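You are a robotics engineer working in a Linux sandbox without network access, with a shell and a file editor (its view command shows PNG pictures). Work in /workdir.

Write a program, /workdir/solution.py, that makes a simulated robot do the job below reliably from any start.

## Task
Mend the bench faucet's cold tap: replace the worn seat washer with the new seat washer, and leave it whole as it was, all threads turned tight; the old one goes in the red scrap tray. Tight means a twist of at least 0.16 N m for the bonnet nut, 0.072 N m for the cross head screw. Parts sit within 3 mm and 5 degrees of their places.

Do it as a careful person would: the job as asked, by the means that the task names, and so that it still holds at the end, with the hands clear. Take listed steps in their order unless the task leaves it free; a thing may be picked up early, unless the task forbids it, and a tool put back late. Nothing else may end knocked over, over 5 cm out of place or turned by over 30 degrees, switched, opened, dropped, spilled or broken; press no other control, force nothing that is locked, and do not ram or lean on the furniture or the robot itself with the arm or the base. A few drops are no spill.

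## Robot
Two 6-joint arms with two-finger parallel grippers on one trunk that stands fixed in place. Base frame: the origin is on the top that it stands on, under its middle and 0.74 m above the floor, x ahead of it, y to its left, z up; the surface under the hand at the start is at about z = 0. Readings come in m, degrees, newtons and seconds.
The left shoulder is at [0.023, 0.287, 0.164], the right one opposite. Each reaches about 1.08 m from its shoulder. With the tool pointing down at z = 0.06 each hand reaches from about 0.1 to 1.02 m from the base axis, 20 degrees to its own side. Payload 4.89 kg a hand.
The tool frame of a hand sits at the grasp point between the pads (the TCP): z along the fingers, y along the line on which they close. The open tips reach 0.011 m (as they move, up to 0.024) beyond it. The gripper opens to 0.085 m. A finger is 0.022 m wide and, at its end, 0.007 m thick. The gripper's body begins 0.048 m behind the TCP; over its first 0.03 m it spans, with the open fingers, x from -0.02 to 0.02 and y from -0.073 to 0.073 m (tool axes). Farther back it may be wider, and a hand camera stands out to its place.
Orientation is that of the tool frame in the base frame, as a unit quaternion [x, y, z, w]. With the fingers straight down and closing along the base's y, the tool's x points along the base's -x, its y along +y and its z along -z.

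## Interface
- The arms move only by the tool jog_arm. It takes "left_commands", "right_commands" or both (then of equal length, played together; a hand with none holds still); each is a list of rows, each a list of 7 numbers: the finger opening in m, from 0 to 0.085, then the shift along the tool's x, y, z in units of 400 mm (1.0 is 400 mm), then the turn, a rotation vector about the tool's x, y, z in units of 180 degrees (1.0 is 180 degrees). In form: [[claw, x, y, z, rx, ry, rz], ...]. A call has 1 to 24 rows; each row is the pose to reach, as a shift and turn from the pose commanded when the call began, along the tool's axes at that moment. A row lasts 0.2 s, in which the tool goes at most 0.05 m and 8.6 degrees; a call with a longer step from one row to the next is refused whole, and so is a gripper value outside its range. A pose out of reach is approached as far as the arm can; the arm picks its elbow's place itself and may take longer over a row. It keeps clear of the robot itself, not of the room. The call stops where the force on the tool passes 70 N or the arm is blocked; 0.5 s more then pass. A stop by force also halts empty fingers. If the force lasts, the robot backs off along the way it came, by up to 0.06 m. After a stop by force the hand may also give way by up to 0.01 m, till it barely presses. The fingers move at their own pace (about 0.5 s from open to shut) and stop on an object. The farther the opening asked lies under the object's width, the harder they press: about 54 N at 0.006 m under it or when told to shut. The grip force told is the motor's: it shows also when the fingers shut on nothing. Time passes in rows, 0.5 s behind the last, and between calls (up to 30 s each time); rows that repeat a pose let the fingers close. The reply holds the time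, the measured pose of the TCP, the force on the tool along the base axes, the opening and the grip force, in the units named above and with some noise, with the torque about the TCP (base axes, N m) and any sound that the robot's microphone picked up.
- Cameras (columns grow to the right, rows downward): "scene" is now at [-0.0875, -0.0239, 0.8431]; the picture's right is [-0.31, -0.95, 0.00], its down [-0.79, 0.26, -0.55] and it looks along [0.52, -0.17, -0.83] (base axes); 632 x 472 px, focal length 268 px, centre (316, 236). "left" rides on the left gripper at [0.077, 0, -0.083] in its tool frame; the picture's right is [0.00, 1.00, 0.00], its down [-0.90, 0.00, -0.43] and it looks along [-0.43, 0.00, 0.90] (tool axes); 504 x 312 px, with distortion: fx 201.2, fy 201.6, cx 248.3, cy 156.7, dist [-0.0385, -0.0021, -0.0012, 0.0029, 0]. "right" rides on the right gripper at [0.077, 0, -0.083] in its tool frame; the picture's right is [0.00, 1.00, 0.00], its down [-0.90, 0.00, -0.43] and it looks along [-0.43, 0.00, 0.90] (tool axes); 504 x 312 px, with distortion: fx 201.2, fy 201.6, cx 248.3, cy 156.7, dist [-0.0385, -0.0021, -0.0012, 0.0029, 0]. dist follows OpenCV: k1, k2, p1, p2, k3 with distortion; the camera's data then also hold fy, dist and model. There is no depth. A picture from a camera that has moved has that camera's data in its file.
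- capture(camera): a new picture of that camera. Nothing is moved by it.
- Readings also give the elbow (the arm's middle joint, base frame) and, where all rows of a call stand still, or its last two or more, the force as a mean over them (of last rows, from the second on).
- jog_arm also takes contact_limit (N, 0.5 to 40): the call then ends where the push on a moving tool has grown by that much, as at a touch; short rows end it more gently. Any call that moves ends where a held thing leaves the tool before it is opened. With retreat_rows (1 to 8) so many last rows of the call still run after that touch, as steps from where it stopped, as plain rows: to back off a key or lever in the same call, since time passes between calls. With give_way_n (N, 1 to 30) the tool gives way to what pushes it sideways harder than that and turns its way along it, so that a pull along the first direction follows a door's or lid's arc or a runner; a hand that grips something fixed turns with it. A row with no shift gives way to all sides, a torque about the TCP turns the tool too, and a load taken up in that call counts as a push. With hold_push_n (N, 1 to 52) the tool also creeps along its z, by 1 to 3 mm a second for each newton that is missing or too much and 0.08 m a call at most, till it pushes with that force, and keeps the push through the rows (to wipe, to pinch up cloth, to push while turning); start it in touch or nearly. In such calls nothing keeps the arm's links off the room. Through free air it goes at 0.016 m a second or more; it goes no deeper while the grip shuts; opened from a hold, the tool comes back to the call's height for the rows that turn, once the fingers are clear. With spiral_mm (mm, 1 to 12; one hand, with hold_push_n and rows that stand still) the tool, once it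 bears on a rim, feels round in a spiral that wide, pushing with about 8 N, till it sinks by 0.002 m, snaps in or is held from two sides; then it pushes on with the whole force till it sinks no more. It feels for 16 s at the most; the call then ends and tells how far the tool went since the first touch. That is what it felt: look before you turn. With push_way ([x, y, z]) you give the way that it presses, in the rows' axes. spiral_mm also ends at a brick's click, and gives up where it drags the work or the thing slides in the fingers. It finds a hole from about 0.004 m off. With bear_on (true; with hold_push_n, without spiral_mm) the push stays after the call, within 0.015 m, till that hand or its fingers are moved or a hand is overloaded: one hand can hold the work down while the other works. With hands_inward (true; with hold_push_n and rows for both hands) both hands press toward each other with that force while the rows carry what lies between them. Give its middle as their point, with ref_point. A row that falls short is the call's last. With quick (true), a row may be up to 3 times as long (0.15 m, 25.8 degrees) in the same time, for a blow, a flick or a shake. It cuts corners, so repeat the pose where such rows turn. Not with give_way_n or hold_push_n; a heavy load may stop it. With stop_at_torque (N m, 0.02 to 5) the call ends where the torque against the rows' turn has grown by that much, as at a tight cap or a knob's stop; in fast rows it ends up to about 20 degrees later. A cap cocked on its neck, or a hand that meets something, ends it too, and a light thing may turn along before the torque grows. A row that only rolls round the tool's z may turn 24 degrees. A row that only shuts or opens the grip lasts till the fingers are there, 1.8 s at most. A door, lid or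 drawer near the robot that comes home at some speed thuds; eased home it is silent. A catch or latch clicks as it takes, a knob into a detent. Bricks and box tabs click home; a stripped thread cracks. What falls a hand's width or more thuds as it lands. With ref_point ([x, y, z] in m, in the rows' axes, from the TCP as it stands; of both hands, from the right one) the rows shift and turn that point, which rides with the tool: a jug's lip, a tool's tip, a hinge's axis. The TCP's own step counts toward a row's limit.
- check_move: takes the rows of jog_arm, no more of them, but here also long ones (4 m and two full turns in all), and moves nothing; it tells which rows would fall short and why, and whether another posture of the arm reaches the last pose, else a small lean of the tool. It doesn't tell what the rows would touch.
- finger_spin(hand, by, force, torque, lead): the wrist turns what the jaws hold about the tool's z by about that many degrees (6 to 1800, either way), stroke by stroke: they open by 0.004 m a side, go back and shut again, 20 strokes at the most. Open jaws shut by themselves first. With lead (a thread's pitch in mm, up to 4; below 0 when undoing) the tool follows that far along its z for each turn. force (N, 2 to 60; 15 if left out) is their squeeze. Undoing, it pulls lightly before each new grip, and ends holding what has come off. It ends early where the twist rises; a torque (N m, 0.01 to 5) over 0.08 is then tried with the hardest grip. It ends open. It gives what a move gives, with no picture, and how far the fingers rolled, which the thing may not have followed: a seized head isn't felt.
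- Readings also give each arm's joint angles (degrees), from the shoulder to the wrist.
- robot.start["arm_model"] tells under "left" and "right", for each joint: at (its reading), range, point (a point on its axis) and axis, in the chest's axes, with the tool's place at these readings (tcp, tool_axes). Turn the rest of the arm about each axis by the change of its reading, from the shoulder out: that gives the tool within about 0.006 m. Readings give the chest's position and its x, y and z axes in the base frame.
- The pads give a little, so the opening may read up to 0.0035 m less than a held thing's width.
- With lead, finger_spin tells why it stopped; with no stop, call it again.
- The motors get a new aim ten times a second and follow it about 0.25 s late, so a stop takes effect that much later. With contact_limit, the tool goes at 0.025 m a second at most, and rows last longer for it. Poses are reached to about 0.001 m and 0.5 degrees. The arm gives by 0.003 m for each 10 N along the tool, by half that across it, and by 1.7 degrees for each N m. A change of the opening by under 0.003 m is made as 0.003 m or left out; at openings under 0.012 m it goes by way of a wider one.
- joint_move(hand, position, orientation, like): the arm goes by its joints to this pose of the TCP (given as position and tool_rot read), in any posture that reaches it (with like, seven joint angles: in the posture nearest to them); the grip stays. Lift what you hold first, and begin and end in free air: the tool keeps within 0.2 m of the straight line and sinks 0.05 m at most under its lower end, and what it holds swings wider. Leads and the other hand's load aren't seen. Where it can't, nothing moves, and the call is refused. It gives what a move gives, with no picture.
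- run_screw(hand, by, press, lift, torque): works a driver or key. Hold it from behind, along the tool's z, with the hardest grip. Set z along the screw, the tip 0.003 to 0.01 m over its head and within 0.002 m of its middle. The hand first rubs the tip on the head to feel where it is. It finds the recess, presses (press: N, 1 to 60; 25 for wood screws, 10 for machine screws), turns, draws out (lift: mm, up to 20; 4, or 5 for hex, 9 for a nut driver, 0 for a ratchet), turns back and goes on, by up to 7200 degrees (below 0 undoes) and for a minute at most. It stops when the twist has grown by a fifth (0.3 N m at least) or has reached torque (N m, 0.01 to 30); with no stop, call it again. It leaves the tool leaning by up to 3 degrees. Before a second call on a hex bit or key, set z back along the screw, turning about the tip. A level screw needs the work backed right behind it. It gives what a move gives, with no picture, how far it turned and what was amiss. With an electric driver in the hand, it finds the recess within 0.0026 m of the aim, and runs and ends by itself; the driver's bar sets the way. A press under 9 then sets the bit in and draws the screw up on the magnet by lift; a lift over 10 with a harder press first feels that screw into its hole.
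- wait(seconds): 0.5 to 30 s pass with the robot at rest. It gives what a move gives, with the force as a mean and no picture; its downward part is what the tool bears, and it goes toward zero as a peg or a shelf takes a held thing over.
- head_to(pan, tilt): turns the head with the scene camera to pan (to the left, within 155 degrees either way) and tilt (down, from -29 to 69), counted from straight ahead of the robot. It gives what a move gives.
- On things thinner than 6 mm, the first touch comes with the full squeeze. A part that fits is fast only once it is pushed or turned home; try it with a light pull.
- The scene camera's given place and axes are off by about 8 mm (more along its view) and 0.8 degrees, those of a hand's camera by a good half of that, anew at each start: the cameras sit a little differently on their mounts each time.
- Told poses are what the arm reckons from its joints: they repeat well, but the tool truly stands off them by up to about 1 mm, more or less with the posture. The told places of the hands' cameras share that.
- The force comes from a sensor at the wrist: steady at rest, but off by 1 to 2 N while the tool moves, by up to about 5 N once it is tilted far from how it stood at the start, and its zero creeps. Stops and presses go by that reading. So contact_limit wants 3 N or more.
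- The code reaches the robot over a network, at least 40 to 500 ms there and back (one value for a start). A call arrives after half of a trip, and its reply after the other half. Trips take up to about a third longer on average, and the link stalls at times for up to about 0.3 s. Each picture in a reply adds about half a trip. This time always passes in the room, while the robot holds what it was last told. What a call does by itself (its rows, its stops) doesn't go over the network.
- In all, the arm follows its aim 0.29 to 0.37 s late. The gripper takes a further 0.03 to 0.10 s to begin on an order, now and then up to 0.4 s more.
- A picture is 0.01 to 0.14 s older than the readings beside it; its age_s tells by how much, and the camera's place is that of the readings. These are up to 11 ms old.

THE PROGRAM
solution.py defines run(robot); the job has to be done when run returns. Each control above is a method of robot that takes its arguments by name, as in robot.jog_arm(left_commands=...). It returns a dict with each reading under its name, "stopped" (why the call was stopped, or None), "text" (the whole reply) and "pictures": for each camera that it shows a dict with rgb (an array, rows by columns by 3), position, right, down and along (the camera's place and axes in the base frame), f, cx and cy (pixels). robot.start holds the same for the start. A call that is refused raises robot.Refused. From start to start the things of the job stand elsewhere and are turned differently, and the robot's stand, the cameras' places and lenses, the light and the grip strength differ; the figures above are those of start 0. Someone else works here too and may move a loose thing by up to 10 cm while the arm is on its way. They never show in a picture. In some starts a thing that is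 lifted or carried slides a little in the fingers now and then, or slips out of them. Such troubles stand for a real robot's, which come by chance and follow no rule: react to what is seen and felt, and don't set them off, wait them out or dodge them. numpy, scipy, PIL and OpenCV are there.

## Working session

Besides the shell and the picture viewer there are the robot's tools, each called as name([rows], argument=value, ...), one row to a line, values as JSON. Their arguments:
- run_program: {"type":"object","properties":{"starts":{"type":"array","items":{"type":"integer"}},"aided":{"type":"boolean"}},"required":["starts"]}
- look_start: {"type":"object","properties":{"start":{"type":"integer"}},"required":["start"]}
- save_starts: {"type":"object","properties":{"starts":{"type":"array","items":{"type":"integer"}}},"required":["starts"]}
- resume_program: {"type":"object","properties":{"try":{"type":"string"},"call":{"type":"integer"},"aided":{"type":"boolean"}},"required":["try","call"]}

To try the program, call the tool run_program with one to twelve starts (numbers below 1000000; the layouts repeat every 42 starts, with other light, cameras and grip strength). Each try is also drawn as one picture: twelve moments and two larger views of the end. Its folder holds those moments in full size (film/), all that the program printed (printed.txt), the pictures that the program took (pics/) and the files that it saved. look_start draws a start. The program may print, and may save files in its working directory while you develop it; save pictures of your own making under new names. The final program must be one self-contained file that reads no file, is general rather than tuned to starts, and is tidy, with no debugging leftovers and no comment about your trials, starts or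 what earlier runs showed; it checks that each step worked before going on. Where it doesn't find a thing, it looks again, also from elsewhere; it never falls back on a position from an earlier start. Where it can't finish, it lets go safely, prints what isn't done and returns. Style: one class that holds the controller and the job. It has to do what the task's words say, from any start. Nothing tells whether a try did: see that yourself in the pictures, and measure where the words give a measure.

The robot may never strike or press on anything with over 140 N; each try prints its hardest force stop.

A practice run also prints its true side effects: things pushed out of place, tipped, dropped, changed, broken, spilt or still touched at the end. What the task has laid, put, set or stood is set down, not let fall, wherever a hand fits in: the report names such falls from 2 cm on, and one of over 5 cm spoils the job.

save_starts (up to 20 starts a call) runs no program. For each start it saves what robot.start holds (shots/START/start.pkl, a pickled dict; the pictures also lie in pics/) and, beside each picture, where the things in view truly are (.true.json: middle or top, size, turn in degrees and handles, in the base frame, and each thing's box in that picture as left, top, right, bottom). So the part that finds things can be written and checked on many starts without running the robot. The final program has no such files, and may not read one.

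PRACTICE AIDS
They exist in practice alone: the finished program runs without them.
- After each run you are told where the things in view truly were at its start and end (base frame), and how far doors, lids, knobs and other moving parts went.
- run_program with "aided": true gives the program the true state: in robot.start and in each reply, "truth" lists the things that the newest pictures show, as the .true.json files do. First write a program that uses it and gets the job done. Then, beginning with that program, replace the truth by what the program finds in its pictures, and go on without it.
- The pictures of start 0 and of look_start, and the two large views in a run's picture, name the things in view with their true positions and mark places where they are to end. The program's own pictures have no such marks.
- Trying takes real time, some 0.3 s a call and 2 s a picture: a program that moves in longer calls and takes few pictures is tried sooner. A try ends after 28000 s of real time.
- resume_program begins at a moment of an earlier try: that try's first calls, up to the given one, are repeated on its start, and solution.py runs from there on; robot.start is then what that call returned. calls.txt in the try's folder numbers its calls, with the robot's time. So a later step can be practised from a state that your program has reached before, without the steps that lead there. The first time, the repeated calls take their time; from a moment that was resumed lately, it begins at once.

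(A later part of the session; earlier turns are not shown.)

```bash
cd /workdir && sed -n 930,1500p core.py
```

```text
        raise RuntimeError(f"the {part.name} can't be stood upright")

    def find_flats(self, part):
        """Shuts on a six-sided part, at other yaws if need be, until the pads lie on two flats."""
        pose = self.pose
        for turn in (0, 20, -20, 40):
            self.open_for(part)
            self.turn_to(pose[3] + turn)
            if not self.close_on(part) or self.reading("finger_gap") < part.width + 0.0005:
                return self.held is not None
        return True

    def let_be(self, part):
        self.open_for(part, 0.04)
        self.rise(0.06)

    def upend_cartridge(self, aside, across):
        """Looks along the last grip's closing line to see which way the brass stem points. False if that is up."""
        foot = self.loose[CARTRIDGE].foot
        self.let_be(CARTRIDGE)
        self.turn_to(aside)
        view = self.plan_view(self.snap(), foot, 0.005, 0.025, 0.0005)
        stem = np.median(view["places"][view["brown"] > np.percentile(view["brown"], 97)], 0) - foot
        if abs(stem @ unit(aside)) > 0.008:
            self.feel(pose_at(foot, CARTRIDGE.hang, aside))
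            return False
        yaw = across + 180 * (stem @ unit(across) > 0)
        self.loose[CARTRIDGE] = Place(foot + (stem @ unit(yaw) + 0.014) * unit(yaw))
        self.upend(CARTRIDGE, yaw)
        return True

    def upend(self, part, yaw):
        """Takes a part by its round sides and tips it by a quarter turn, the end on the camera's side going up."""
        foot, pad = self.loose[part].foot, min(0, part.length / 2 - 0.0115)
        for pose in self.pinch(foot, self.yaws_at(foot, yaw, 360), -15 * (part.width > 0.02), pad):
            self.travel(shifted(pose, up=0.05))
            self.open_for(part, 0.03)
            if self.feel(pose) and self.close_on(part):
                return self.shift_loose(66)
        self.let_be(part)
        return yaw

    def take_afresh(self, part):
        """Puts the held part down and takes it again; a cap or nut that has tumbled is stood on its other end."""
        self.park()
        yaw = self.parked.pop(part)[3]
        if part in self.dropped and part in (CAP, NUT):
            self.upend(part, self.upend(part, yaw))
        self.pick_up(part)

    def retrieve(self, part):
        """Finds a part that has slipped out, back on the tap or on the bench, and stands it on the mat."""
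        yaw, over_tap = self.pose[3], distance(self.pose, self.tap) < 0.02
        self.loose.pop(part, None)
        self.rise(0.04)
        with suppress(Missed):
            if over_tap:
                self.grip_at_tap(part, yaw)
        if self.held and self.pull_free(55):
            self.park()
        else:
            self.open_for(part)
            self.search_part(part)
        self.lay_ready(part)

    # -------------------------------------------------------------- the driver

    def locate_driver(self, yaw):
        """Two sightings a quarter turn apart: the driver stands where their upright planes cross."""
        self.open_wide()
        for _ in range(4):
            yaws = self.yaws_at(self.driver, yaw + 90, 180, near=yaw)[:1] + [yaw]
            planes = []
            for look in yaws:
                self.travel(pose_at(self.driver, 0.22, look))
                picture = self.snap()
                middle = self.find_driver(picture, self.driver, 0.15, 0.0005)
                if middle is not None:
                    normal = np.cross(middle - self.camera(picture)[0], UP)[:2]
                    planes.append((normal, normal @ middle[:2], middle))
            if len(planes) < 2:
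                self.driver = self.search(self.find_driver, "screwdriver")
            elif max(distance(plane[2], self.driver) for plane in planes) > 0.025:
                self.driver = planes[1][2]
            else:
                self.driver = np.r_[np.linalg.solve([p[0] for p in planes], [p[1] for p in planes]), 0]
                return
        raise RuntimeError("the screwdriver can't be located")

    def take_driver(self):
        """Draws the driver from its stand by two flats of its handle, and notes where its tip is."""
        for _ in range(4):
            yaw = self.yaws_at(self.driver, self.driver_yaw, 60)[0]
            self.locate_driver(yaw)
            self.open_for(DRIVER)
            self.settle(pose_at(self.driver, 0.19, yaw))
            if self.feel(pose_at(self.driver, DRIVER.foot + DRIVER.hang, yaw), force=5) and self.find_flats(DRIVER):
                break
            self.open_for(DRIVER)
            self.rise(0.08)
        else:
            raise RuntimeError("the screwdriver can't be gripped")
        gripped = self.measured_pose()
        self.driver_yaw = gripped[3]
        self.feel(shifted(gripped, up=0.05), force=10)
        self.move(shifted(gripped, up=0.11))
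        hole = self.find_stand_hole(gripped)
        if hole is not None:
            self.driver = hole
        self.tip = np.array([(self.driver - gripped[:3]) @ frame(gripped)[:, 0], 0, DRIVER.hang])

    def tip_over(self, place, height, yaw):
        """The upright pose that has the driver's tip at this place and height."""
        return np.r_[np.r_[place[:2], height] - frame((0, 0, 0, yaw, 0)) @ self.tip, yaw, 0]

    def return_driver(self):
        """Slides the driver back into its stand, turned as it was."""
        for radius in (0.0025, 0.005):
            self.travel(self.tip_over(self.driver, STAND_TOP + 0.07, self.driver_yaw))
            hole = self.find_stand_hole(self.driver)
            if hole is not None:
                self.driver = hole
            for shift in [np.zeros(3), *(radius * unit(self.driver_yaw + np.array([0, 180, 60, 240, 120, 300])))]:
                pose = self.tip_over(self.driver + shift, DRIVER.foot, self.driver_yaw)
                if self.touch_down(pose, STAND_TOP + 0.014 - DRIVER.foot) < 0.02:
                    self.open_for(DRIVER)
                    self.rise(0.07)
                    return
                self.rise(0.008)
        raise RuntimeError("the screwdriver doesn't go into its stand")

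    def gauge_tip(self, yaw):
        """Touches the handle's top with the tip, which tells how far the driver has slid in the fingers."""
        slid = self.touch_down(self.tip_over(self.tap + 0.0135 * unit(yaw + 90), HANDLE_TOP, yaw), 0.02, 0.008)
        if slid < -0.007:
            raise RuntimeError("the driver's tip doesn't meet the handle")
        self.tip[2] += slid
        self.rise(0.018)
        return slid

    def screw_stroke(self, start, turn, level, **options):
        """Sets the tip on the screw at a yaw and turns it. True if the tip has ended in the recess."""
        self.settle(self.tip_over(self.tap, level + 0.012, start))
        self.follow(shifted(self.pose, up=-0.0145), step=0.004)
        if self.height() - self.tip[2] > level + 0.004:
            return False
        rise = SCREW_PITCH * turn / 360
        self.roll(turn, up=rise, pivot=self.tip, **options)
        tip = self.reading("position") + self.measured_axes() @ self.tip
        engaged = tip[2] < level + rise + 0.0015
        if engaged:
            self.tip[:2] += 0.7 * ((self.tap - tip) * [1, 1, 0] @ self.measured_axes())[:2]
        return engaged

    def lift_tip(self):
        self.follow(shifted(self.pose, up=self.height() + 0.012 - self.pose[2]), step=0.005)

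    def screw_strokes(self, sense, level, **options):
        """Turns the screw stroke after stroke, feeling for the recess; gives its height after each."""
        start = self.heading(self.hand, self.tap) - sense * (WRIST_RANGE - 10)
        self.travel(self.tip_over(self.tap, FAUCET_TOP + 0.03, start))
        self.gauge_tip(start)
        trials = [(0, 0), (1, 0), (-1, 0), (0, 1), (0, -1), (2, 0), (-2, 0), (1, 1), (-1, -1), (1, -1), (-1, 1),
                  (3, 0), (-3, 0), (2, 1), (-2, -1), (2, -1), (-2, 1)]
        misses, guess = 0, self.tip[:2].copy()
        for _ in range(45):
            engaged = self.screw_stroke(start, 270 * sense, level, **options)
            if engaged:
                level = self.height() - self.tip[2]
                misses, guess = 0, self.tip[:2].copy()
                yield level
            self.lift_tip()
            self.roll(start - self.pose[3], pivot=self.tip)
            if not engaged and self.gauge_tip(start) < 0.001:
                misses += 1
                self.tip[:2] = guess + 0.0015 * np.array(trials[misses % len(trials)])
                if misses == len(trials):
                    break
        raise RuntimeError("the driver doesn't get hold of the screw")

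    def twist(self):
        """Torque about the vertical; positive where the hand turns clockwise against something."""
        return self.reading("torque")[2]

    def wring(self, target, zero, step, pivot=(0, 0, 0)):
        """Turns on clockwise in small steps. True once the twist is reached, False at the wrist's end."""
        while self.twist() - zero < target:
            if self.pose[3] - step < self.heading(self.hand, self.tap) - WRIST_RANGE:
                return False
            self.roll(-step, pivot=pivot)
        return True

    # ----------------------------------------------------------------- the job

    def survey(self):
        """Looks the bench over with both hands and chooses the arm that has most room for the work."""
        pictures = []
        for hand in sorted(SIDE, key=lambda hand: SIDE[hand] * self.reading("position", hand)[1]):
            self.control(hand)
            self.move(np.array(LOOKOUT[hand], float))
        for hand in ("right", "left"):
            self.control(hand)
            pictures.append(self.snap())

        def locate(find, what, hand):
            self.control(hand)
            sightings = map(find, pictures if hand == "right" else pictures[::-1])
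            found = next((seen for seen in sightings if seen is not None), None)
            return self.search(find, what) if found is None else found

        self.note_taps(*locate(self.find_caps, "faucet", "right"))
        self.tray = locate(self.find_tray, "scrap tray", "right")
        self.driver = locate(self.find_driver, "screwdriver", "left")
        self.map_room(pictures)
        self.loose[NEW_WASHER] = locate(lambda picture: self.find_part(NEW_WASHER, picture, *BENCH), "new washer", "left")
        view = self.plan_view(pictures[1], self.driver, BOARD_TOP, 0.3, 0.003)
        boards = [blob for blob in self.blobs(view, view["wood"], 0.15) if distance(blob.centre, self.driver) < 0.12]
        self.driver_yaw = boards[0].angle + 90 if boards else 0.0

        def merit(hand):
            places = np.linspace(self.tap[:2], self.driver[:2], 6)
            poses = [pose_at(place, z, self.heading(hand, place)) for place in places for z in (0.2, 0.29)]
            at_tray = self.tray_pose(hand)
            return min(0.07, self.clearance(hand, poses).min()) - (0.035 if at_tray is None else at_tray[4] / 1500)

        self.worker = max(SIDE, key=merit)
        self.free = [spot for spot in self.free if distance(spot, self.tap) < 0.55 and self.room_at(spot) > MARGIN]
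        self.control(self.worker)
        first = next((hand for hand, _ in self.grip_choices(NEW_WASHER)), self.worker)
        self.control(OTHER[first])
        self.use(first)

    def lay_ready(self, part):
        self.take_loose(part)
        self.note_parked(part, self.measured_pose())
        self.open_for(part)
        self.rise(0.05)

    def find_axis(self):
        """Grips the handle from two sides, which centres the hand on it."""
        self.use(self.worker)
        square = self.yaws_at(self.tap, self.tap_yaw, 180)[0]
        for turn in (30, -30):
            self.grip_at_tap(HANDLE, square + turn)
            self.note_axis()
            self.open_for(HANDLE)
            self.rise(0.06)

    def take_off(self, part):
        self.grip_at_tap(part, self.yaws_at(self.tap, self.tap_yaw, 180)[0])
        if not self.pull_free(55):
            raise RuntimeError(f"the {part.name} doesn't come off")
        self.park()

    def take_off_handle(self):
        """Undoes the screw, which stays in the handle, and lifts both off."""
        level = SCREW_TIGHT
        for _ in range(3):
            self.take_driver()
            levels = []
            for level in self.screw_strokes(1, level):
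                levels.append(level)
                if level > SCREW_TIGHT + SCREW_TRAVEL - 0.0012 and len(levels) > 2 and level < levels[-3] + 0.0006:
                    break
            self.lift_tip()
            self.return_driver()
            self.grip_at_tap(HANDLE, self.yaws_at(self.tap, self.tap_yaw, 180)[0])
            if self.pull_free(22):
                return self.park()
            self.open_for(HANDLE)
        raise RuntimeError("the handle doesn't come off")

    def regrip_nut(self, yaw):
        height = self.height()
        self.open_for(NUT)
        self.turn_to(yaw)
        self.settle(pose_at(self.tap, height, yaw))
        if not self.close_on(NUT):
            raise RuntimeError("the bonnet nut is not on the tap")
        self.note_axis()

    def take_off_nut(self):
        start = min(self.yaws_at(self.tap, self.tap_yaw + 90, 60))
        self.grip_at_tap(NUT, start)
        for _ in range(10):
            self.roll(240, up=NUT_PITCH * 240 / 360 + 0.0005)
            self.note_axis()
            if self.height() > NUT.foot + NUT.hang + 0.003 and self.pull_free(10):
                return self.park()
            self.regrip_nut(start)
        raise RuntimeError("the bonnet nut doesn't come off")

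    def take_off_worn_washer(self):
        if self.tray_pose(self.worker) is None:
            self.use(OTHER[self.worker])
        self.grip_at_tap(WORN_WASHER, self.yaws_at(self.tap, self.tap_yaw, 180)[0])
        if not self.pull_free(28):
            raise RuntimeError("the worn washer doesn't come out")

    def scrap_worn_washer(self):
        """Sets the worn washer down in the tray, once a close look has shown that this still stands there."""
        if not self.held:
            self.pick_up(WORN_WASHER)
        steady = False
        for _ in range(5):
            pose = self.tray_pose(self.hand)
            if pose is None:
                break
            if steady:
                self.loose[WORN_WASHER] = Place(self.set_down(pose)[:3] * [1, 1, 0])
                return
            self.travel(shifted(pose, up=0.18))
            before = self.tray.centre
            self.tray = self.find_tray(self.snap()) or self.search(self.find_tray, "scrap tray")
            steady = distance(before, self.tray.centre) < 0.02
        raise RuntimeError("the scrap tray is out of reach")

    def tray_pose(self, hand):
        """The most upright pose that has a held washer on the tray's floor, well inside its rim."""
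        inside = [self.tray.centre + along * unit(self.tray.angle) + across * unit(self.tray.angle + 90)
                  for along in (0, 0.02, -0.02, 0.035, -0.035) for across in (0, 0.018, -0.018)]
        for lean in (0, 12, 24):
            for place in inside:
                height = 0.008 + FINGER_HALF_WIDTH * np.sin(np.radians(lean))
                poses = np.array([shifted(pose_at(place, height, yaw, lean), back=FINGER_REACH)
                                  for yaw in self.heading(hand, place) + np.arange(-140, 141, 20)])
                clearance = self.clearance_above(hand, poses)
                if clearance.max() > MARGIN:
                    return poses[np.argmax(np.minimum(clearance, 0.05) - abs(np.arange(15) - 7) * 1e-4)]
        return None

    def refit(self, part):
        self.use(self.worker)
        self.pick_up(part)
        yaw = self.fitted_yaw.get(part, self.yaws_at(self.tap, self.tap_yaw, 180)[0])
        for _ in range(3):
            self.put_on_tap(part, yaw)
            if self.press_home(part):
                return
            self.grip_at_tap(part, yaw)
            if not self.pull_free(55):
                break
            self.take_afresh(part)
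        raise RuntimeError(f"the {part.name} doesn't go home")

    def refit_nut(self):
        self.pick_up(NUT)
        start = self.heading(self.hand, self.tap) + WRIST_RANGE - 10
        self.put_on_tap(NUT, start)
        for _ in range(12):
            zero = self.twist()
            self.follow(shifted(self.pose, up=-0.0012), step=0.002)
            if not self.roll(-240, up=-NUT_PITCH * 240 / 360, stop_at_torque=0.2) or self.twist() - zero > 0.12:
                if self.wring(NUT_TWIST, zero, 2):
                    break
            self.note_axis()
            self.relax()
            self.regrip_nut(self.yaws_at(self.tap, self.pose[3], 60, near=start)[0])
        else:
            raise RuntimeError("the bonnet nut doesn't get tight")
        self.relax()
        if not self.press_home(NUT):
            raise RuntimeError("the bonnet nut has jammed before it was down")

    def tighten_screw(self):
        self.take_driver()
        zero = self.twist()
        for level in self.screw_strokes(-1, SCREW_TIGHT + SCREW_TRAVEL + 0.0005, stop_at_torque=0.1):
            if level < SCREW_TIGHT + 0.0015 and (self.readings["stopped"] or self.twist() - zero > 0.06):
                self.bear(9)
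                if self.wring(SCREW_TWIST, zero, 12, pivot=self.tip):
                    break
        self.relax()
        self.lift_tip()
        self.return_driver()

    def clear_hand(self):
        self.open_wide()
        self.travel(np.array(LOOKOUT[self.hand], float))

    def let_go_safely(self):
        """Puts down whatever is still held and lifts the hand clear."""
        try:
            if self.held is DRIVER:
                self.return_driver()
            elif self.held and self.pull_free(8):
                self.park()
            self.held = None
            self.set_fingers(min(OPEN, self.reading("finger_gap") + 0.012))
            self.feel(shifted(self.pose, up=max(0.0, 0.21 - self.pose[2])), force=10)
        except (RuntimeError, self.robot.Refused) as trouble:
            print("Could not clear the hand:", trouble)

    def do_step(self):
        """Does the next step. If a part slips out on the way, getting it back becomes the next one."""
        _, step, arguments = self.todo[0]
        try:
            getattr(self, step)(*arguments)
            self.todo.pop(0)
        except Dropped as drop:
            if drop.part is DRIVER or len(self.dropped) > 5:
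                raise
            self.dropped.append(drop.part)
            if step.startswith(("take_off", "lay_ready", "retrieve")):
                self.todo.pop(0)
            self.todo.insert(0, (f"pick up the {drop.part.name}, which has slipped out", "retrieve", (drop.part,)))

    def work(self):
        try:
            while self.todo:
                self.do_step()
            print("The cold tap has its new washer and is whole again.")
        except (RuntimeError, self.robot.Refused) as trouble:
            print(f"Stopped: {trouble}. Not done: {'; '.join(step[0] for step in self.todo)}.")
            self.let_go_safely()


def run(robot):
    FaucetMender(robot).work()
```

```bash
cd /workdir && cat dev.py && cat build.py && cat hook_slip.py && cat edit.py && cat replay.py && ls runs | tail -20
```

```text
# ======================================================================= dev harness
import pickle, os, traceback, time as _time
RESUME = @RESUME@


class Spy:
    """Logs every call and what the truth shows."""
    def __init__(s, robot):
        s.robot, s.start, s.Refused = robot, robot.start, robot.Refused
        s.n, s.job, s.true, s.inhand = 0, None, {}, None
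        s.log = open("x_log.txt", "w")
        s.watch(robot.start)
    def say(s, *a):
        print(*a); print(*a, file=s.log, flush=True)
    def watch(s, reply):
        j = s.job
        for o in reply.get("truth") or []:
            if "centre" not in o: continue
            c = np.array(o["centre"]); old = s.true.get(o["name"]); s.true[o["name"]] = o
            if j is None or f"{j.hand}_position" not in reply and old is None: continue
            r = reply if f"{j.hand}_position" in reply else j.readings
            R = Rotation.from_quat(r[f"{j.hand}_tool_rot"]).as_matrix()
            rel = R.T @ (c - r[f"{j.hand}_position"])
            near = np.hypot(*rel[:2]) < 0.016 and 0 < rel[2] < 0.115
            if old is not None and not near and (np.linalg.norm(c - old["centre"]) > (0.0015 if o["name"] == "bench faucet" else 0.0035) or abs(o.get("tilt", 0) - old.get("tilt", 0)) > 10):
                if o["name"] in ("bench faucet", "faucet parts board", "red scrap tray", "red shop towel", "faucet leaflet") or np.linalg.norm(c - old["centre"]) > 0.008:
                    print("   ~moved", s.n, o["name"], old["centre"], "->", o["centre"], "yaw", old.get("yaw"), o.get("yaw"), "tilt", o.get("tilt"), file=s.log, flush=True)
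            if near and j.held and j.held.name.split()[-1] in o["name"] and (j.held.name[:3] in o["name"] or "washer" not in o["name"]):
                now = (o["name"], rel, o.get("tilt"))
                if s.inhand is None or s.inhand[0] != now[0] or np.linalg.norm(s.inhand[1] - rel) > 0.0019 or abs(s.inhand[2] - now[2]) > 2:
                    print("   ~held", s.n, o["name"], (rel * 1000).round(1), "tilt", o.get("tilt"), "(SLID)" if s.inhand and s.inhand[0] == now[0] else "", file=s.log, flush=True)
                    s.inhand = now
        if j is not None and not j.held: s.inhand = None
    def __getattr__(s, name):
        f = getattr(s.robot, name)
        def call(**k):
            reply = f(**k); s.n += 1
            j = s.job; h = j.hand
            who = "<".join(x.name for x in traceback.extract_stack()[:-1][::-1] if x.name not in ("jog", "follow", "work", "do_step", "g", "pull", "slip_jog", "run", "<module>") and not x.name.startswith(("_run", "run_", "<")))
            if name == "check_move":
                if "short" in reply["text"]: print("%3d check: short %s" % (s.n, who[:60]), file=s.log, flush=True)
                return reply
            if f"{h}_position" in reply:
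                old = j.readings; j.readings = reply; p = j.measured_pose(); j.readings = old
                print("%3d %6.1f %s %7.1f %7.1f %6.1f %6.1f %5.1f F %5.1f %5.1f %5.1f Tz %5.2f g %4.1f %2.0fN %s %s %s" % (s.n, reply["time_s"], h[0], *(p[:3] * 1000), *p[3:], *reply[h + "_force"], reply[h + "_torque"][2], reply[h + "_finger_gap"] * 1000, reply[h + "_gripper_force"], who[:60], reply.get("heard") or "", "STOP" if reply["stopped"] else ""), file=s.log, flush=True)
                st = reply["stopped"] or ""
                if st and "changed by as much" not in st and "torque" not in st: s.say("   !!", s.n, st[:200])
                if "out of reach" in reply["text"]: s.say("   !!", s.n, [l for l in reply["text"].split("\n") if "out of reach" in l][0][:200])
            else:
                print("%3d %s %s" % (s.n, name, who[:60]), file=s.log, flush=True)
            s.watch(reply)
            return reply
        return call


def run(robot):
    np.set_printoptions(suppress=True, precision=4, linewidth=150)
    spy = Spy(robot)
    job = FaucetMender(spy)
    if RESUME:
        saved = pickle.load(open(RESUME, "rb")); spy.n = saved.pop("n"); spy.true = saved.pop("true")
        parts = {p.name: p for p in globals().values() if isinstance(p, Part)}
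        saved["loose"] = {n: Place(v[0]) for n, v in saved["loose"].items()}
        saved["dropped"] = [parts[n] for n in saved.get("dropped", [])]
        for k in ("parked", "fitted_yaw", "loose"): saved[k] = {parts[n]: v for n, v in saved[k].items()}
        for k in ("tray",): saved[k] = saved[k] and Blob(*saved[k])
        saved["held"] = parts.get(saved["held"]); saved["todo"] = job.todo[-saved["todo"]:]
        job.__dict__.update(saved); job.resync()
    spy.job = job

    class Todo(list):
        def pop(t, i):
            done = list.pop(t, i)
            T = lambda n: np.array(spy.true[n]["centre"]) if n in spy.true else np.full(3, np.nan)
            note = ""
            if done[1] in ("survey", "find_axis", "take_off_nut", "refit_nut"):
                note = "worker %s tap-true %s" % (job.worker, ((job.tap - T("fluted cold handle" if done[1] in ("survey", "find_axis") else "cold stem cartridge"))[:2] * 1000).round(1))
            if done[1] in ("take_off_handle", "tighten_screw"): note = "tip %s" % (job.tip * 1000).round(1)
            print("== call %d t %.0f done: %s %s" % (spy.n, job.readings["time_s"], done[0], note), file=spy.log, flush=True)
            d = {k: v for k, v in job.__dict__.items() if k not in ("robot", "readings", "lookout_shifts") and not callable(v)}
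            for k in ("parked", "fitted_yaw"): d[k] = {p.name: v for p, v in d[k].items()}
            d["tray"] = tuple(d["tray"]); d["loose"] = {p.name: tuple(v) for p, v in d["loose"].items()}
            d["dropped"] = [p.name for p in d["dropped"]]
            d.update(held=job.held and job.held.name, todo=len(t), n=spy.n, true=spy.true)
            pickle.dump(d, open("x_ck%d.pkl" % spy.n, "wb"))
    job.todo = Todo(job.todo)
    def note(name, show):
        f = getattr(job, name)
        def g(*a, **k):
            r = f(*a, **k); print("   ~" + name, show(r, *a), file=spy.log, flush=True); return r
        setattr(job, name, g)
    def seen(r, part, *a):
        t = [o for n, o in spy.true.items() if part.name.split()[-1] in n and (part.name[:3] in n or "washer" not in n)]
        return "%s %s true %s tilt %s yaw %s" % (part.name, r and "%s angle %.0f n=%d err %.1f" % (r.foot, r.angle or 0, len(r.board), 1000 * distance(r.foot, t[0]["centre"]) if t else -1), t and t[0]["centre"], t and t[0].get("tilt"), t and t[0].get("yaw"))
    note("find_part", seen)
    note("press_home", lambda r, part: "%s %s %.1f" % (part.name, r, 1000 * (job.height() - 0.012 - FITS[part].top - FINGER_REACH)))
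    plain_pull = job.pull_free
    def pull(force):
        if job.held in (CAP, CARTRIDGE, WORN_WASHER) and force > 20:
            z0, pose, last = job.height(), job.pose.copy(), 0
            for f in range(6, 28, 3):
                job.follow(np.r_[pose[:2], z0 + f * GIVE, pose[3:]], step=0.001)
                now = -job.reading("force")[2]
                if now < 0.4 * f: break
                last = now
            print("   ~pull", job.held.name, "held at %.0f" % last, file=spy.log, flush=True)
        return plain_pull(force)
    job.pull_free = pull
    @HOOK@
    job.work()
import sys
core=open('core.py').read()
if len(sys.argv)>1 and sys.argv[1]=='final': open('solution.py','w').write(core)
else:
    res=repr('/workdir/'+sys.argv[1]) if len(sys.argv)>1 and sys.argv[1]!='-' else 'None'
    hook=open(sys.argv[2]).read().strip().replace('\n','\n    ') if len(sys.argv)>2 else 'pass'
    open('solution.py','w').write(core+open('dev.py').read().replace('@RESUME@',res).replace('@HOOK@',hook))
rng = np.random.default_rng(SEED + int(1e4 * abs(robot.start["left_position"][0] + robot.start["right_position"][1])))
pool = [CAP, NUT, CARTRIDGE, CAP, NUT, CARTRIDGE, NEW_WASHER, WORN_WASHER]
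targets = {pool[k] for k in rng.choice(len(pool), 2, replace=False)}
plain_jog = job.jog
def slip_jog(rows, **o):
    rows = np.array(rows, float); part = job.held
    if part in targets and np.abs(rows[-1, 1:4]).max() * 0.4 > 0.025 and rng.random() < 0.17:
        targets.remove(part)
        k = int(rng.integers(len(rows) - 1)); rows = rows[:k + 2]; rows[k:, 0] = job.reading("finger_gap") + 0.005
        job.readings = spy.jog_arm(**{job.hand + "_commands": rows.tolist()}, **o); job.resync()
        job.held = None; job.gap[job.hand] = rows[-1, 0]
        spy.say("   practice drop", spy.n, part.name, job.pose[:3].round(3), "from tap %.3f" % distance(job.pose, job.tap))
        raise Dropped(part)
    return plain_jog(rows, **o)
job.jog = slip_jog
import re
def swap(name,new,path='core.py'):
    "replace a method (with its decorator) by new text"
    s=open(path).read()
    m=re.search(r'^(    @staticmethod\n)?    def %s\(.*?(?=^    (?:def |@|# ---)|^def |\Z)'%name,s,re.S|re.M)
    assert m,name
    tail='\n\n' if s[m.end():].startswith('def ') else '\n'
    open(path,'w').write(s[:m.start()]+(new.strip('\n')+'\n'+tail if new.strip() else '')+s[m.end():])
def rep(a,b,path='core.py',n=1):
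    s=open(path).read(); assert s.count(a)>=1 and (n==0 or s.count(a)==n),(s.count(a),a)
    open(path,'w').write(s.replace(a,b))
import pickle,json,glob,re,numpy as np,cv2
import core
from core import *
np.set_printoptions(suppress=True,precision=4,linewidth=160)
class Still:
    Refused=ValueError
    def __init__(s): s.start=pickle.load(open('shots/0/start.pkl','rb'))
    def capture(s,camera): return {'pictures':{camera:s.next}}
def job(ck):
    j=FaucetMender(Still()); saved=pickle.load(open(ck,'rb')); saved.pop('n'); j.true=saved.pop('true')
    parts={p.name:p for p in vars(core).values() if isinstance(p,Part)}
    saved['loose']={n:Place(v[0]) for n,v in saved.get('loose',{}).items()}
    for k in ("parked","fitted_yaw","loose"): saved[k]={parts[n]:v for n,v in saved[k].items()}
    saved['tray']=Blob(*saved['tray'][:5])
    saved['held']=parts.get(saved['held']); saved.pop('todo'); j.__dict__.update(saved); return j
def pic(j,f):
    d=json.load(open(f[:-4]+'.json')); d={k:(np.array(v) if isinstance(v,list) else v) for k,v in d.items()}
    d['rgb']=cv2.imread(f)[...,::-1].copy(); j.hand=re.search('(left|right)',f.split('/')[-1]).group(1); j.robot.next=d
    return j.snap()
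def show(view,keys=('wood','mat')):
    l=np.clip(np.exp(view['light'])*110,0,255).astype(np.uint8); im=np.dstack([l,l,l])
    for k,c in zip(keys,(2,1,0)): im[view[k],c]=255
    return im
043_start51
043_start52
043_start54
043_start55
043_start56
043_start58
044_start54
045_start54
046_start0
046_start15
046_start17
046_start19
046_start26
046_start29
046_start30
046_start31
046_start35
046_start38
046_start40
046_start51
```

```bash
cd /workdir && head -c 9000 runs/046_start15/x_log.txt; ls runs/046_start15 | head -30
```

```text
  1    2.1 l   339.9   249.3  400.0    0.1  12.1 F   0.4  -0.3  -0.6 Tz -0.01 g 85.1  0N move<survey  
  2    4.6 r   339.4  -250.9  399.9    0.0  11.7 F   0.1   0.0   0.3 Tz -0.03 g 85.1  0N move<survey  
  3 capture snap<survey
  4 capture snap<survey
   ~find_part new washer [0.1368 0.246  0.    ] angle 0 n=2308 err 4.6 true [0.139, 0.242, 0.006] tilt 0 yaw -107.0
  5   11.9 r   340.5  -249.9  399.9    0.0  12.2 F  -0.2   0.0   0.0 Tz -0.02 g 85.1  0N move<travel<use<survey  
  6   15.3 r   400.2  -719.3  399.6  -45.0   0.3 F   0.6   0.3  -0.2 Tz  0.01 g 85.1  0N move<use<survey  
  7   16.4 l   340.2   250.9  399.8    0.1  12.1 F   0.1   0.2  -0.6 Tz  0.00 g 85.1  0N move<use<survey  
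  9   19.2 l   237.1   -70.5  320.6    7.0   0.0 F  -0.2   0.2  -0.3 Tz  0.01 g 85.1  0N move<travel<calibrate_camera<use<survey  
 10 capture snap<calibrate_camera<use<survey
 11   22.1 l   238.0   -70.3  320.7 -172.7   0.1 F  -0.2   0.0   0.0 Tz  0.02 g 85.1  0N roll<turn_to<travel<calibrate_camera<use<survey  
 12   23.2 l   238.0   -70.3  320.6 -172.5   0.1 F  -0.1   0.1   0.0 Tz  0.02 g 85.1  0N move<travel<calibrate_camera<use<survey  
 13 capture snap<calibrate_camera<use<survey
 14   24.9 l   238.3   -70.9  230.1 -172.5   0.1 F  -0.3  -0.1   0.6 Tz  0.01 g 85.1  0N move<travel<calibrate_camera<use<survey  
 15 capture snap<calibrate_camera<use<survey
 16   26.9 l   238.4   -70.9  230.3  -82.7   0.2 F  -0.6  -0.2   0.1 Tz  0.00 g 85.1  0N roll<turn_to<travel<calibrate_camera<use<survey  
 17   28.0 l   238.4   -70.9  230.3  -82.8   0.2 F   0.0  -0.4   0.0 Tz  0.01 g 85.1  0N move<travel<calibrate_camera<use<survey  
 18 capture snap<calibrate_camera<use<survey
 19   30.1 l   238.4   -70.9  230.2    7.5   0.0 F   0.0  -0.1   0.0 Tz  0.00 g 85.1  0N roll<turn_to<travel<calibrate_camera<use<survey  
 20   31.2 l   238.4   -70.9  230.2    7.5   0.0 F  -0.2  -0.1  -0.1 Tz  0.01 g 85.1  0N move<travel<calibrate_camera<use<survey  
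 21 capture snap<calibrate_camera<use<survey
 22   33.3 l   238.5   -71.0  230.2   97.5  -0.0 F   0.0   0.4   0.3 Tz  0.01 g 85.1  0N roll<turn_to<travel<calibrate_camera<use<survey  
 23   34.4 l   238.5   -71.0  230.2   97.5  -0.0 F  -0.2   0.1   0.2 Tz  0.01 g 85.1  0N move<travel<calibrate_camera<use<survey  
 24 capture snap<calibrate_camera<use<survey
== call 24 t 34 done: survey the bench worker right tap-true [-0.7 -2. ]
 27   38.5 l   175.4   245.8  209.3    0.1  35.2 F   0.2  -0.2  -1.0 Tz -0.04 g 85.1  0N move<travel<grip_loose<take_loose<lay_ready  
 28   40.2 l   176.0   246.4   76.8    0.0  35.0 F   0.5  -0.1  -0.7 Tz -0.03 g 85.1  0N move<travel<grip_loose<take_loose<lay_ready  
 29 capture snap<grip_loose<take_loose<lay_ready
   ~find_part new washer [0.1421 0.2427 0.    ] angle 0 n=1619 err 3.2 true [0.139, 0.242, 0.006] tilt 0 yaw -107.0
 31   42.9 l   176.0   246.4   76.8    0.0  35.0 F   0.4  -0.1  -0.8 Tz -0.03 g 29.2  0N set_fingers<open_for<grip_loose<take_loose<lay_ready  
 32   44.0 l   179.0   243.1   72.8    0.0  35.0 F  -0.2  -0.5  -0.8 Tz -0.06 g 29.2  0N move<settle<grip_loose<take_loose<lay_ready  
 33   47.8 l   147.4   242.9   27.8    0.0  35.0 F   0.2  -0.4  -0.5 Tz -0.04 g 29.2  0N feel<grip_loose<take_loose<lay_ready  
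 34   49.7 l   147.5   242.8   27.8    0.0  35.0 F   0.2  -0.6  -0.4 Tz -0.06 g 12.1 23N set_fingers<close_on<grip_loose<take_loose<lay_ready  
 35   51.4 l   153.1   243.1   44.0    0.2  34.8 F   0.3  -0.3  -1.4 Tz -0.06 g 12.1 23N move<shift_loose<take_loose<lay_ready  
   ~held 35 new seat washer [-5.9  0.8 22.7] tilt 2 
 38   52.9 l   181.5   243.3   85.0    0.1  34.9 F  -0.1  -0.5  -0.9 Tz -0.09 g 12.1 23N move<travel<set_down<shift_loose<take_loose<lay_ready  
 39   54.7 l   181.6   243.3  212.7    0.2  35.0 F   0.4  -0.3  -1.1 Tz -0.07 g 11.5 27N move<travel<set_down<shift_loose<take_loose<lay_ready  
 40   57.4 l   372.1   -35.4  212.9  -60.1  35.0 F   0.2   0.0  -0.1 Tz -0.01 g 11.5 26N move<travel<set_down<shift_loose<take_loose<lay_ready  
 41   59.1 l   372.6   -34.9   53.3  -59.9  34.9 F   0.2  -0.5  -0.1 Tz -0.03 g 11.5 26N move<travel<set_down<shift_loose<take_loose<lay_ready  
 42   62.9 l   372.3   -34.8   27.8  -59.9  35.0 F   0.2  -0.5   0.8 Tz -0.04 g 11.5 27N feel<set_down<shift_loose<take_loose<lay_ready  STOP
 43   64.6 l   372.3   -34.8   27.8  -59.9  35.0 F   0.0  -0.6   0.5 Tz -0.04 g 28.8  0N set_fingers<open_for<set_down<shift_loose<take_loose<lay_rea  
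 44   66.3 l   372.4   -34.4   77.6  -59.9  35.1 F   0.0  -0.7  -0.2 Tz -0.07 g 28.8  0N move<set_down<shift_loose<take_loose<lay_ready  
 47   68.1 l   387.4   -59.3  118.5  -59.9  35.1 F  -0.2  -0.4  -0.3 Tz -0.05 g 85.1  0N move<travel<grip_loose<take_loose<lay_ready  
 48   69.7 l   386.3   -59.2  209.4  -59.9  34.9 F   0.2  -0.7  -0.6 Tz -0.05 g 85.1  0N move<travel<grip_loose<take_loose<lay_ready  
 49   73.2 l   370.6   -30.1  209.8 -150.3  -0.1 F  -0.3  -0.4  -0.3 Tz  0.02 g 85.1  0N move<travel<grip_loose<take_loose<lay_ready  
 50   74.9 l   369.9   -29.7   85.9 -150.2   0.0 F   0.0   0.1   0.4 Tz  0.01 g 85.1  0N move<travel<grip_loose<take_loose<lay_ready  
 51 capture snap<grip_loose<take_loose<lay_ready
   ~find_part new washer [ 0.3704 -0.0282  0.    ] angle 0 n=0 err 1.4 true [0.369, -0.028, 0.006] tilt 0 yaw -167.0
 53   77.5 l   369.8   -29.8   85.7 -150.2   0.0 F  -0.2   0.1   0.3 Tz  0.01 g 28.8  0N set_fingers<open_for<grip_loose<take_loose<lay_ready  
 54   78.6 l   370.0   -28.2   81.1 -150.2   0.0 F  -0.3  -0.3   0.8 Tz  0.01 g 28.8  0N move<settle<grip_loose<take_loose<lay_ready  
 55   82.4 l   369.8   -28.2   26.5 -150.2   0.0 F   0.0  -0.2   0.4 Tz  0.01 g 28.8  0N feel<grip_loose<take_loose<lay_ready  
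 56   84.3 l   369.8   -28.2   26.5 -149.7   0.0 F  -0.1  -0.4   0.6 Tz  0.00 g 12.1 24N set_fingers<close_on<grip_loose<take_loose<lay_ready  
 57   86.0 l   370.0   -27.9   44.5 -149.7   0.0 F  -0.6  -0.5   0.1 Tz -0.02 g 12.1 24N move<shift_loose<take_loose<lay_ready  
   ~held 57 new seat washer [-0.9 -0.4 20.5] tilt 0 
 59   87.2 l   369.0   -30.1   52.5 -149.9   0.0 F  -0.4  -0.4  -0.3 Tz  0.00 g 12.1 24N move<travel<set_down<shift_loose<take_loose<lay_ready  
 60   91.0 l   369.9   -30.1   26.0 -149.7   0.0 F   0.1  -0.2   0.8 Tz  0.03 g 12.1 24N feel<set_down<shift_loose<take_loose<lay_ready  STOP
 61   92.8 l   369.9   -30.1   26.0 -149.7   0.0 F  -0.5  -0.2   0.4 Tz  0.03 g 28.8  0N set_fingers<open_for<set_down<shift_loose<take_loose<lay_rea  
 62   94.5 l   369.8   -30.1   75.9 -149.7   0.0 F  -0.3  -0.5   0.1 Tz -0.01 g 28.8  0N move<set_down<shift_loose<take_loose<lay_ready  
 64   96.0 l   369.7   -30.3   85.8 -149.7  -0.1 F  -0.8  -0.5   0.1 Tz -0.01 g 85.1  0N move<travel<grip_loose<take_loose<lay_ready  
 65 capture snap<grip_loose<take_loose<lay_ready
   ~find_part new washer [ 0.3706 -0.0308  0.    ] angle 0 n=0 err 1.8 true [0.369, -0.03, 0.006] tilt 0 yaw -166.0
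 67   98.5 l   369.8   -30.3   85.8 -149.7  -0.1 F  -0.9  -0.6   0.0 Tz  0.00 g 29.5  0N set_fingers<open_for<grip_loose<take_loose<lay_ready  
 68   99.7 l   370.2   -30.6   81.2 -149.7  -0.1 F  -0.4  -0.3   0.3 Tz  0.01 g 29.2  0N move<settle<grip_loose<take_loose<lay_ready  
 69  103.4 l   370.4   -30.7   25.9 -149.7  -0.1 F  -0.1  -0.2   0.4 Tz  0.00 g 29.2  0N feel<grip_loose<take_loose<lay_ready  
 70  105.1 l   370.3   -30.7   25.7 -149.9  -0.1 F  -0.2  -0.5   0.3 Tz  0.00 g 12.1 22N set_fingers<close_on<grip_loose<take_loose<lay_ready  
 71  106.9 l   370.7   -31.1   43.7 -149.9  -0.0 F  -0.7  -0.3   0.1 Tz -0.01 g 12.1 23N move<shift_loose<take_loose<lay_ready  
   ~held 71 new seat washer [-1.4 -1.  19.7] tilt 0 
 73  108.1 l   369.5   -29.9   51.4 -149.9  -0.0 F  -0.5  -0.3  -0.2 Tz  0.00 g 12.1 23N move<travel<set_down<shift_loose<take_loose<lay_ready  
 74  111.9 l   369.3   -29.9   25.0 -149.9  -0.0 F  -0.4  -0.7   0.5 Tz  0.03 g 11.5 26N feel<set_down<shift_loose<take_loose<lay_ready  STOP
 75  113.7 l   369.3   -29.9   25.0 -149.9  -0.0 F  -0.7  -0.7   0.2 Tz  0.02 g 28.8  0N set_fingers<open_for<set_down<shift_loose<take_loose<lay_rea  
 76  115.4 l   369.5   -29.9   75.3 -149.9  -0.0 F  -0.3  -0.3   0.3 Tz  0.00 g 28.8  0N move<set_down<shift_loose<take_loose<lay_ready  
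 78  117.5 l   370.4   -30.1   85.8 -149.9   0.0 F   0.0  -0.5   0.1 Tz -0.01 g 84.8  0N move<travel<grip_loose<take_loose<lay_ready  
 79 capture snap<grip_loose<take_loose<lay_ready
   ~find_part new washer [ 0.3701 -0.0306  0.    ] angle 0 n=0 err 2.2 true [0.368, -0.03, 0.006] tilt 0 yaw -166.0
 81  120.0 l   370.4   -30.1   85.8 -149.9   0.0 F  -0.3  -0.2   0.1 Tz  0.00 g 29.2  0N set_fingers<open_for<grip_loose<take_loose<lay_ready  
 82  121.1 l   370.3   -30.0   80.8 -149.9  -0.0 F  -0.6  -0.6   0.2 Tz  0.01 g 29.2  0N move<settle<grip_loose<take_loose<lay_ready  
 83  124.9 l   370.4   -30.7   26.1 -149.9   0.0 F  -0.1  -0.4   0.2 Tz  0.01 g 29.2  0N feel<grip_loose<take_loose<lay_ready  
 84  126.6 l   370.4   -30.7   26.0 -150.3   0.0 F  -0.3  -0.1   0.3 Tz  0.02 g 12.1 22N set_fingers<clocalls.txt
film
film.png
pics
printed.txt
solution.py
x_ck24.pkl
x_log.txt
```

```bash
cd /workdir && for s in 26 30; do echo "=== $s"; cat runs/046_start$s/printed.txt | head -20; grep -n "practice drop" runs/046_start$s/x_log.txt; done; awk '/practice drop/{c++} c>=2' runs/046_start26/x_log.txt | cut -c1-190 | head -70
```

```text
=== 26
   practice drop 257 bonnet nut [ 0.308 -0.377  0.217] from tap 0.231
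Stopped: the bonnet nut can't be gripped. Not done: pick up the bonnet nut, which has slipped out; pull the cartridge; take out the worn washer; put the worn washer in the scrap tray; fit the new washer; fit the cartridge; fit and tighten the bonnet nut; fit the handle; tighten the screw; fit the cap; clear the hand.
252:   practice drop 257 bonnet nut [ 0.308 -0.377  0.217] from tap 0.231
=== 30
   practice drop 91 blue cap [ 0.265 -0.215  0.214] from tap 0.078
Stopped: the blue cap is not to be seen. Not done: pick up the blue cap, which has slipped out; undo the screw and take off the handle; take off the bonnet nut; pull the cartridge; take out the worn washer; put the worn washer in the scrap tray; fit the new washer; fit the cartridge; fit and tighten the bonnet nut; fit the handle; tighten the screw; fit the cap; clear the hand.
91:   practice drop 91 blue cap [ 0.265 -0.215  0.214] from tap 0.078
```

```bash
cd /workdir && tail -60 runs/046_start30/x_log.txt | cut -c1-190
```

```text
 58   91.4 r   401.7  -399.8   78.2   89.8  -0.0 F  -0.6  -0.6   0.1 Tz -0.02 g 28.9  0N move<rise<lay_ready  
== call 58 t 91 done: lay the new washer ready 
 60   93.3 r   402.5  -399.8  209.2   89.8  -0.0 F  -0.6  -0.4  -0.7 Tz -0.02 g 28.9  0N move<travel<hover_over_tap<grip_at_tap<find_axis  
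 61   95.2 r   337.6  -242.3  209.3  119.3  -0.2 F  -0.6  -1.1   0.3 Tz  0.00 g 28.9  0N move<travel<hover_over_tap<grip_at_tap<find_axis  
 62   97.0 r   337.7  -242.4  209.3  119.3  -0.4 F  -0.5  -0.7   0.3 Tz -0.01 g 55.0  0N set_fingers<open_for<grip_at_tap<find_axis  
 63   98.1 r   338.6  -242.4  182.2  119.3  -0.4 F  -0.7  -0.2   1.0 Tz  0.01 g 55.0  0N move<settle<grip_at_tap<find_axis  
 64  101.7 r   338.7  -242.4  131.4  119.3  -0.4 F  -0.5  -0.5   0.8 Tz  0.01 g 55.0  0N feel<grip_at_tap<find_axis  
 65  102.8 r   338.7  -242.4  131.4  119.3  -0.4 F  -0.2  -0.4   0.7 Tz  0.01 g 55.0  0N move<settle<grip_at_tap<find_axis  
 66  104.5 r   338.0  -242.7  131.4  119.3   0.1 F  -1.7  -3.6   1.7 Tz  0.00 g 39.8 42N set_fingers<close_on<grip_at_tap<find_axis  
 67  106.3 r   338.4  -242.0  131.4  119.3  -0.2 F   0.2  -1.0   1.2 Tz  0.01 g 55.0  0N set_fingers<open_for<find_axis  
 68  108.2 r   338.1  -241.8  191.2  119.3  -0.2 F  -0.3  -0.5  -0.1 Tz -0.02 g 55.0  0N move<rise<find_axis  
 69  110.0 r   338.0  -241.8  191.1   58.9  -0.1 F  -0.6  -0.2  -0.1 Tz -0.03 g 55.0  0N roll<turn_to<travel<hover_over_tap<grip_at_tap<find_axis  
 70  111.1 r   337.9  -241.9  210.0   58.9  -0.1 F  -0.5  -0.6  -0.1 Tz -0.02 g 55.0  0N move<travel<hover_over_tap<grip_at_tap<find_axis  
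 71  112.7 r   338.0  -241.9  210.0   58.9  -0.1 F  -0.2  -0.6  -0.3 Tz -0.02 g 55.0  0N set_fingers<open_for<grip_at_tap<find_axis  
 72  113.8 r   338.2  -242.7  182.6   58.9  -0.1 F  -0.2  -0.6   0.8 Tz  0.01 g 55.0  0N move<settle<grip_at_tap<find_axis  
 73  117.3 r   337.8  -242.5  131.3   58.9  -0.1 F  -0.2  -0.7   0.7 Tz  0.01 g 55.0  0N feel<grip_at_tap<find_axis  
 74  118.5 r   337.8  -242.5  131.3   58.9  -0.1 F  -0.8  -0.3   0.9 Tz  0.00 g 55.0  0N move<settle<grip_at_tap<find_axis  
 75  120.2 r   337.7  -242.5  131.4   58.9   0.2 F  -0.2  -0.6   1.3 Tz  0.01 g 39.8 42N set_fingers<close_on<grip_at_tap<find_axis  
 76  122.0 r   337.7  -242.5  131.4   58.9   0.2 F  -1.0  -0.4   0.9 Tz  0.01 g 55.0  0N set_fingers<open_for<find_axis  
 77  123.9 r   337.5  -242.5  191.3   58.9   0.2 F  -0.1  -0.7  -0.5 Tz -0.03 g 55.0  0N move<rise<find_axis  
== call 77 t 124 done: find the cold tap's axis worker right tap-true [-0.2 -0.3]
 78  125.5 r   337.5  -242.4  191.2   89.4   0.1 F  -0.7  -0.5  -0.2 Tz -0.03 g 55.0  0N roll<turn_to<travel<hover_over_tap<grip_at_tap<take_off  
 79  126.6 r   337.6  -242.3  209.3   89.4   0.2 F  -0.1  -0.5  -0.3 Tz -0.01 g 55.0  0N move<travel<hover_over_tap<grip_at_tap<take_off  
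 80  128.3 r   337.6  -242.3  209.2   89.4   0.2 F  -0.4  -0.7   0.0 Tz -0.02 g 36.7  0N set_fingers<open_for<grip_at_tap<take_off  
 81  129.5 r   338.2  -242.2  182.6   89.4   0.2 F  -0.3  -0.6   1.1 Tz  0.00 g 36.7  0N move<settle<grip_at_tap<take_off  
 82  131.4 r   338.2  -242.1  165.8   89.4   0.2 F  -0.2  -0.6   1.0 Tz  0.01 g 36.7  0N feel<grip_at_tap<take_off  
 83  132.6 r   338.2  -242.1  165.9   89.4   0.2 F   0.0  -0.4   1.0 Tz  0.01 g 36.7  0N move<settle<grip_at_tap<take_off  
 84  134.3 r   338.0  -242.1  166.0   88.9   0.2 F  -0.5  -0.4   0.9 Tz  0.00 g 21.8 25N set_fingers<close_on<grip_at_tap<take_off  
 85  135.9 r   338.1  -242.0  168.0   88.9   0.2 F  -0.6  -0.5   0.5 Tz  0.00 g 21.8 24N take_off  
   ~held 85 blue button cap [-0.1 -0.9 22. ] tilt 0 
   ~pull blue cap held at 0
 86  139.0 r   337.9  -242.0  178.3   88.9   0.2 F  -0.6  -0.6   0.4 Tz -0.02 g 21.8 25N pull_free<take_off  
 87  140.3 r   337.9  -242.1  184.1   88.9   0.2 F   0.0  -0.8  -0.1 Tz -0.02 g 21.8 24N feel<pull_free<take_off  
 90  141.7 r   337.8  -241.9  214.2   88.9   0.2 F  -0.4  -0.8   0.0 Tz -0.02 g 21.8 25N move<travel<set_down<park<take_off  
 91  142.8 r   264.8  -214.7  213.8   88.9   0.2 F   0.1  -0.3   0.4 Tz -0.01 g 26.5  0N move<travel<set_down<park<take_off  
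   ~moved 91 blue button cap [0.339, -0.242, 0.192] -> [0.338, -0.242, 0.144] yaw -91.0 -91.0 tilt 0
   practice drop 91 blue cap [ 0.265 -0.215  0.214] from tap 0.078
== call 91 t 143 done: take off the cap 
 92  144.4 r   265.1  -214.8  254.4   88.9   0.2 F  -0.3  -0.5   0.2 Tz -0.03 g 26.5  0N move<rise<retrieve  
 93  146.2 r   265.1  -214.8  254.3   89.4   0.2 F   0.0  -0.3  -0.3 Tz -0.03 g 36.3  0N set_fingers<open_for<retrieve  
 96  149.9 r   299.9   -49.8  401.0    0.5  12.2 F  -0.6  -1.0   0.0 Tz -0.03 g 36.3  0N move<travel<search<search_part<retrieve  
 97 capture snap<search<search_part<retrieve
   ~find_part blue cap None true [0.338, -0.242, 0.144] tilt 0 yaw -91.0
100  152.6 r   340.5  -250.6  399.3    0.4  12.2 F  -1.2  -0.2   0.6 Tz  0.00 g 36.3  0N move<travel<search<search_part<retrieve  
101 capture snap<search<search_part<retrieve
   ~find_part blue cap None true [0.338, -0.242, 0.144] tilt 0 yaw -91.0
104  154.4 r   400.3  -200.2  399.8   -0.1  12.1 F  -1.3  -0.4   0.2 Tz -0.02 g 36.3  0N move<travel<search<search_part<retrieve  
105 capture snap<search<search_part<retrieve
   ~find_part blue cap None true [0.338, -0.242, 0.144] tilt 0 yaw -91.0
108  157.8 r   359.4   150.2  400.2   -0.1  12.0 F  -0.8  -0.3   0.5 Tz -0.01 g 36.3  0N move<travel<search<search_part<retrieve  
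109 capture snap<search<search_part<retrieve
   ~find_part blue cap None true [0.338, -0.242, 0.144] tilt 0 yaw -91.0
112  161.4 r   280.4  -249.4  400.1   -0.1  12.1 F  -0.2   0.2   0.2 Tz  0.00 g 36.3  0N move<travel<search<search_part<retrieve  
113 capture snap<search<search_part<retrieve
   ~find_part blue cap None true [0.338, -0.242, 0.144] tilt 0 yaw -91.0
116  164.5 r   460.0     0.7  399.2    0.0  12.1 F  -0.7  -0.3   0.6 Tz  0.00 g 36.3  0N move<travel<search<search_part<retrieve  
117 capture snap<search<search_part<retrieve
   ~find_part blue cap None true [0.338, -0.242, 0.144] tilt 0 yaw -91.0
118  166.6 r   459.9     0.4  399.2   -0.1  12.1 F  -1.0  -0.1   0.2 Tz  0.00 g 48.4  0N set_fingers<let_go_safely  
119  167.8 r   459.9     0.4  399.2   -0.1  12.1 F  -0.9  -0.3   0.3 Tz  0.00 g 48.4  0N feel<let_go_safely  
```

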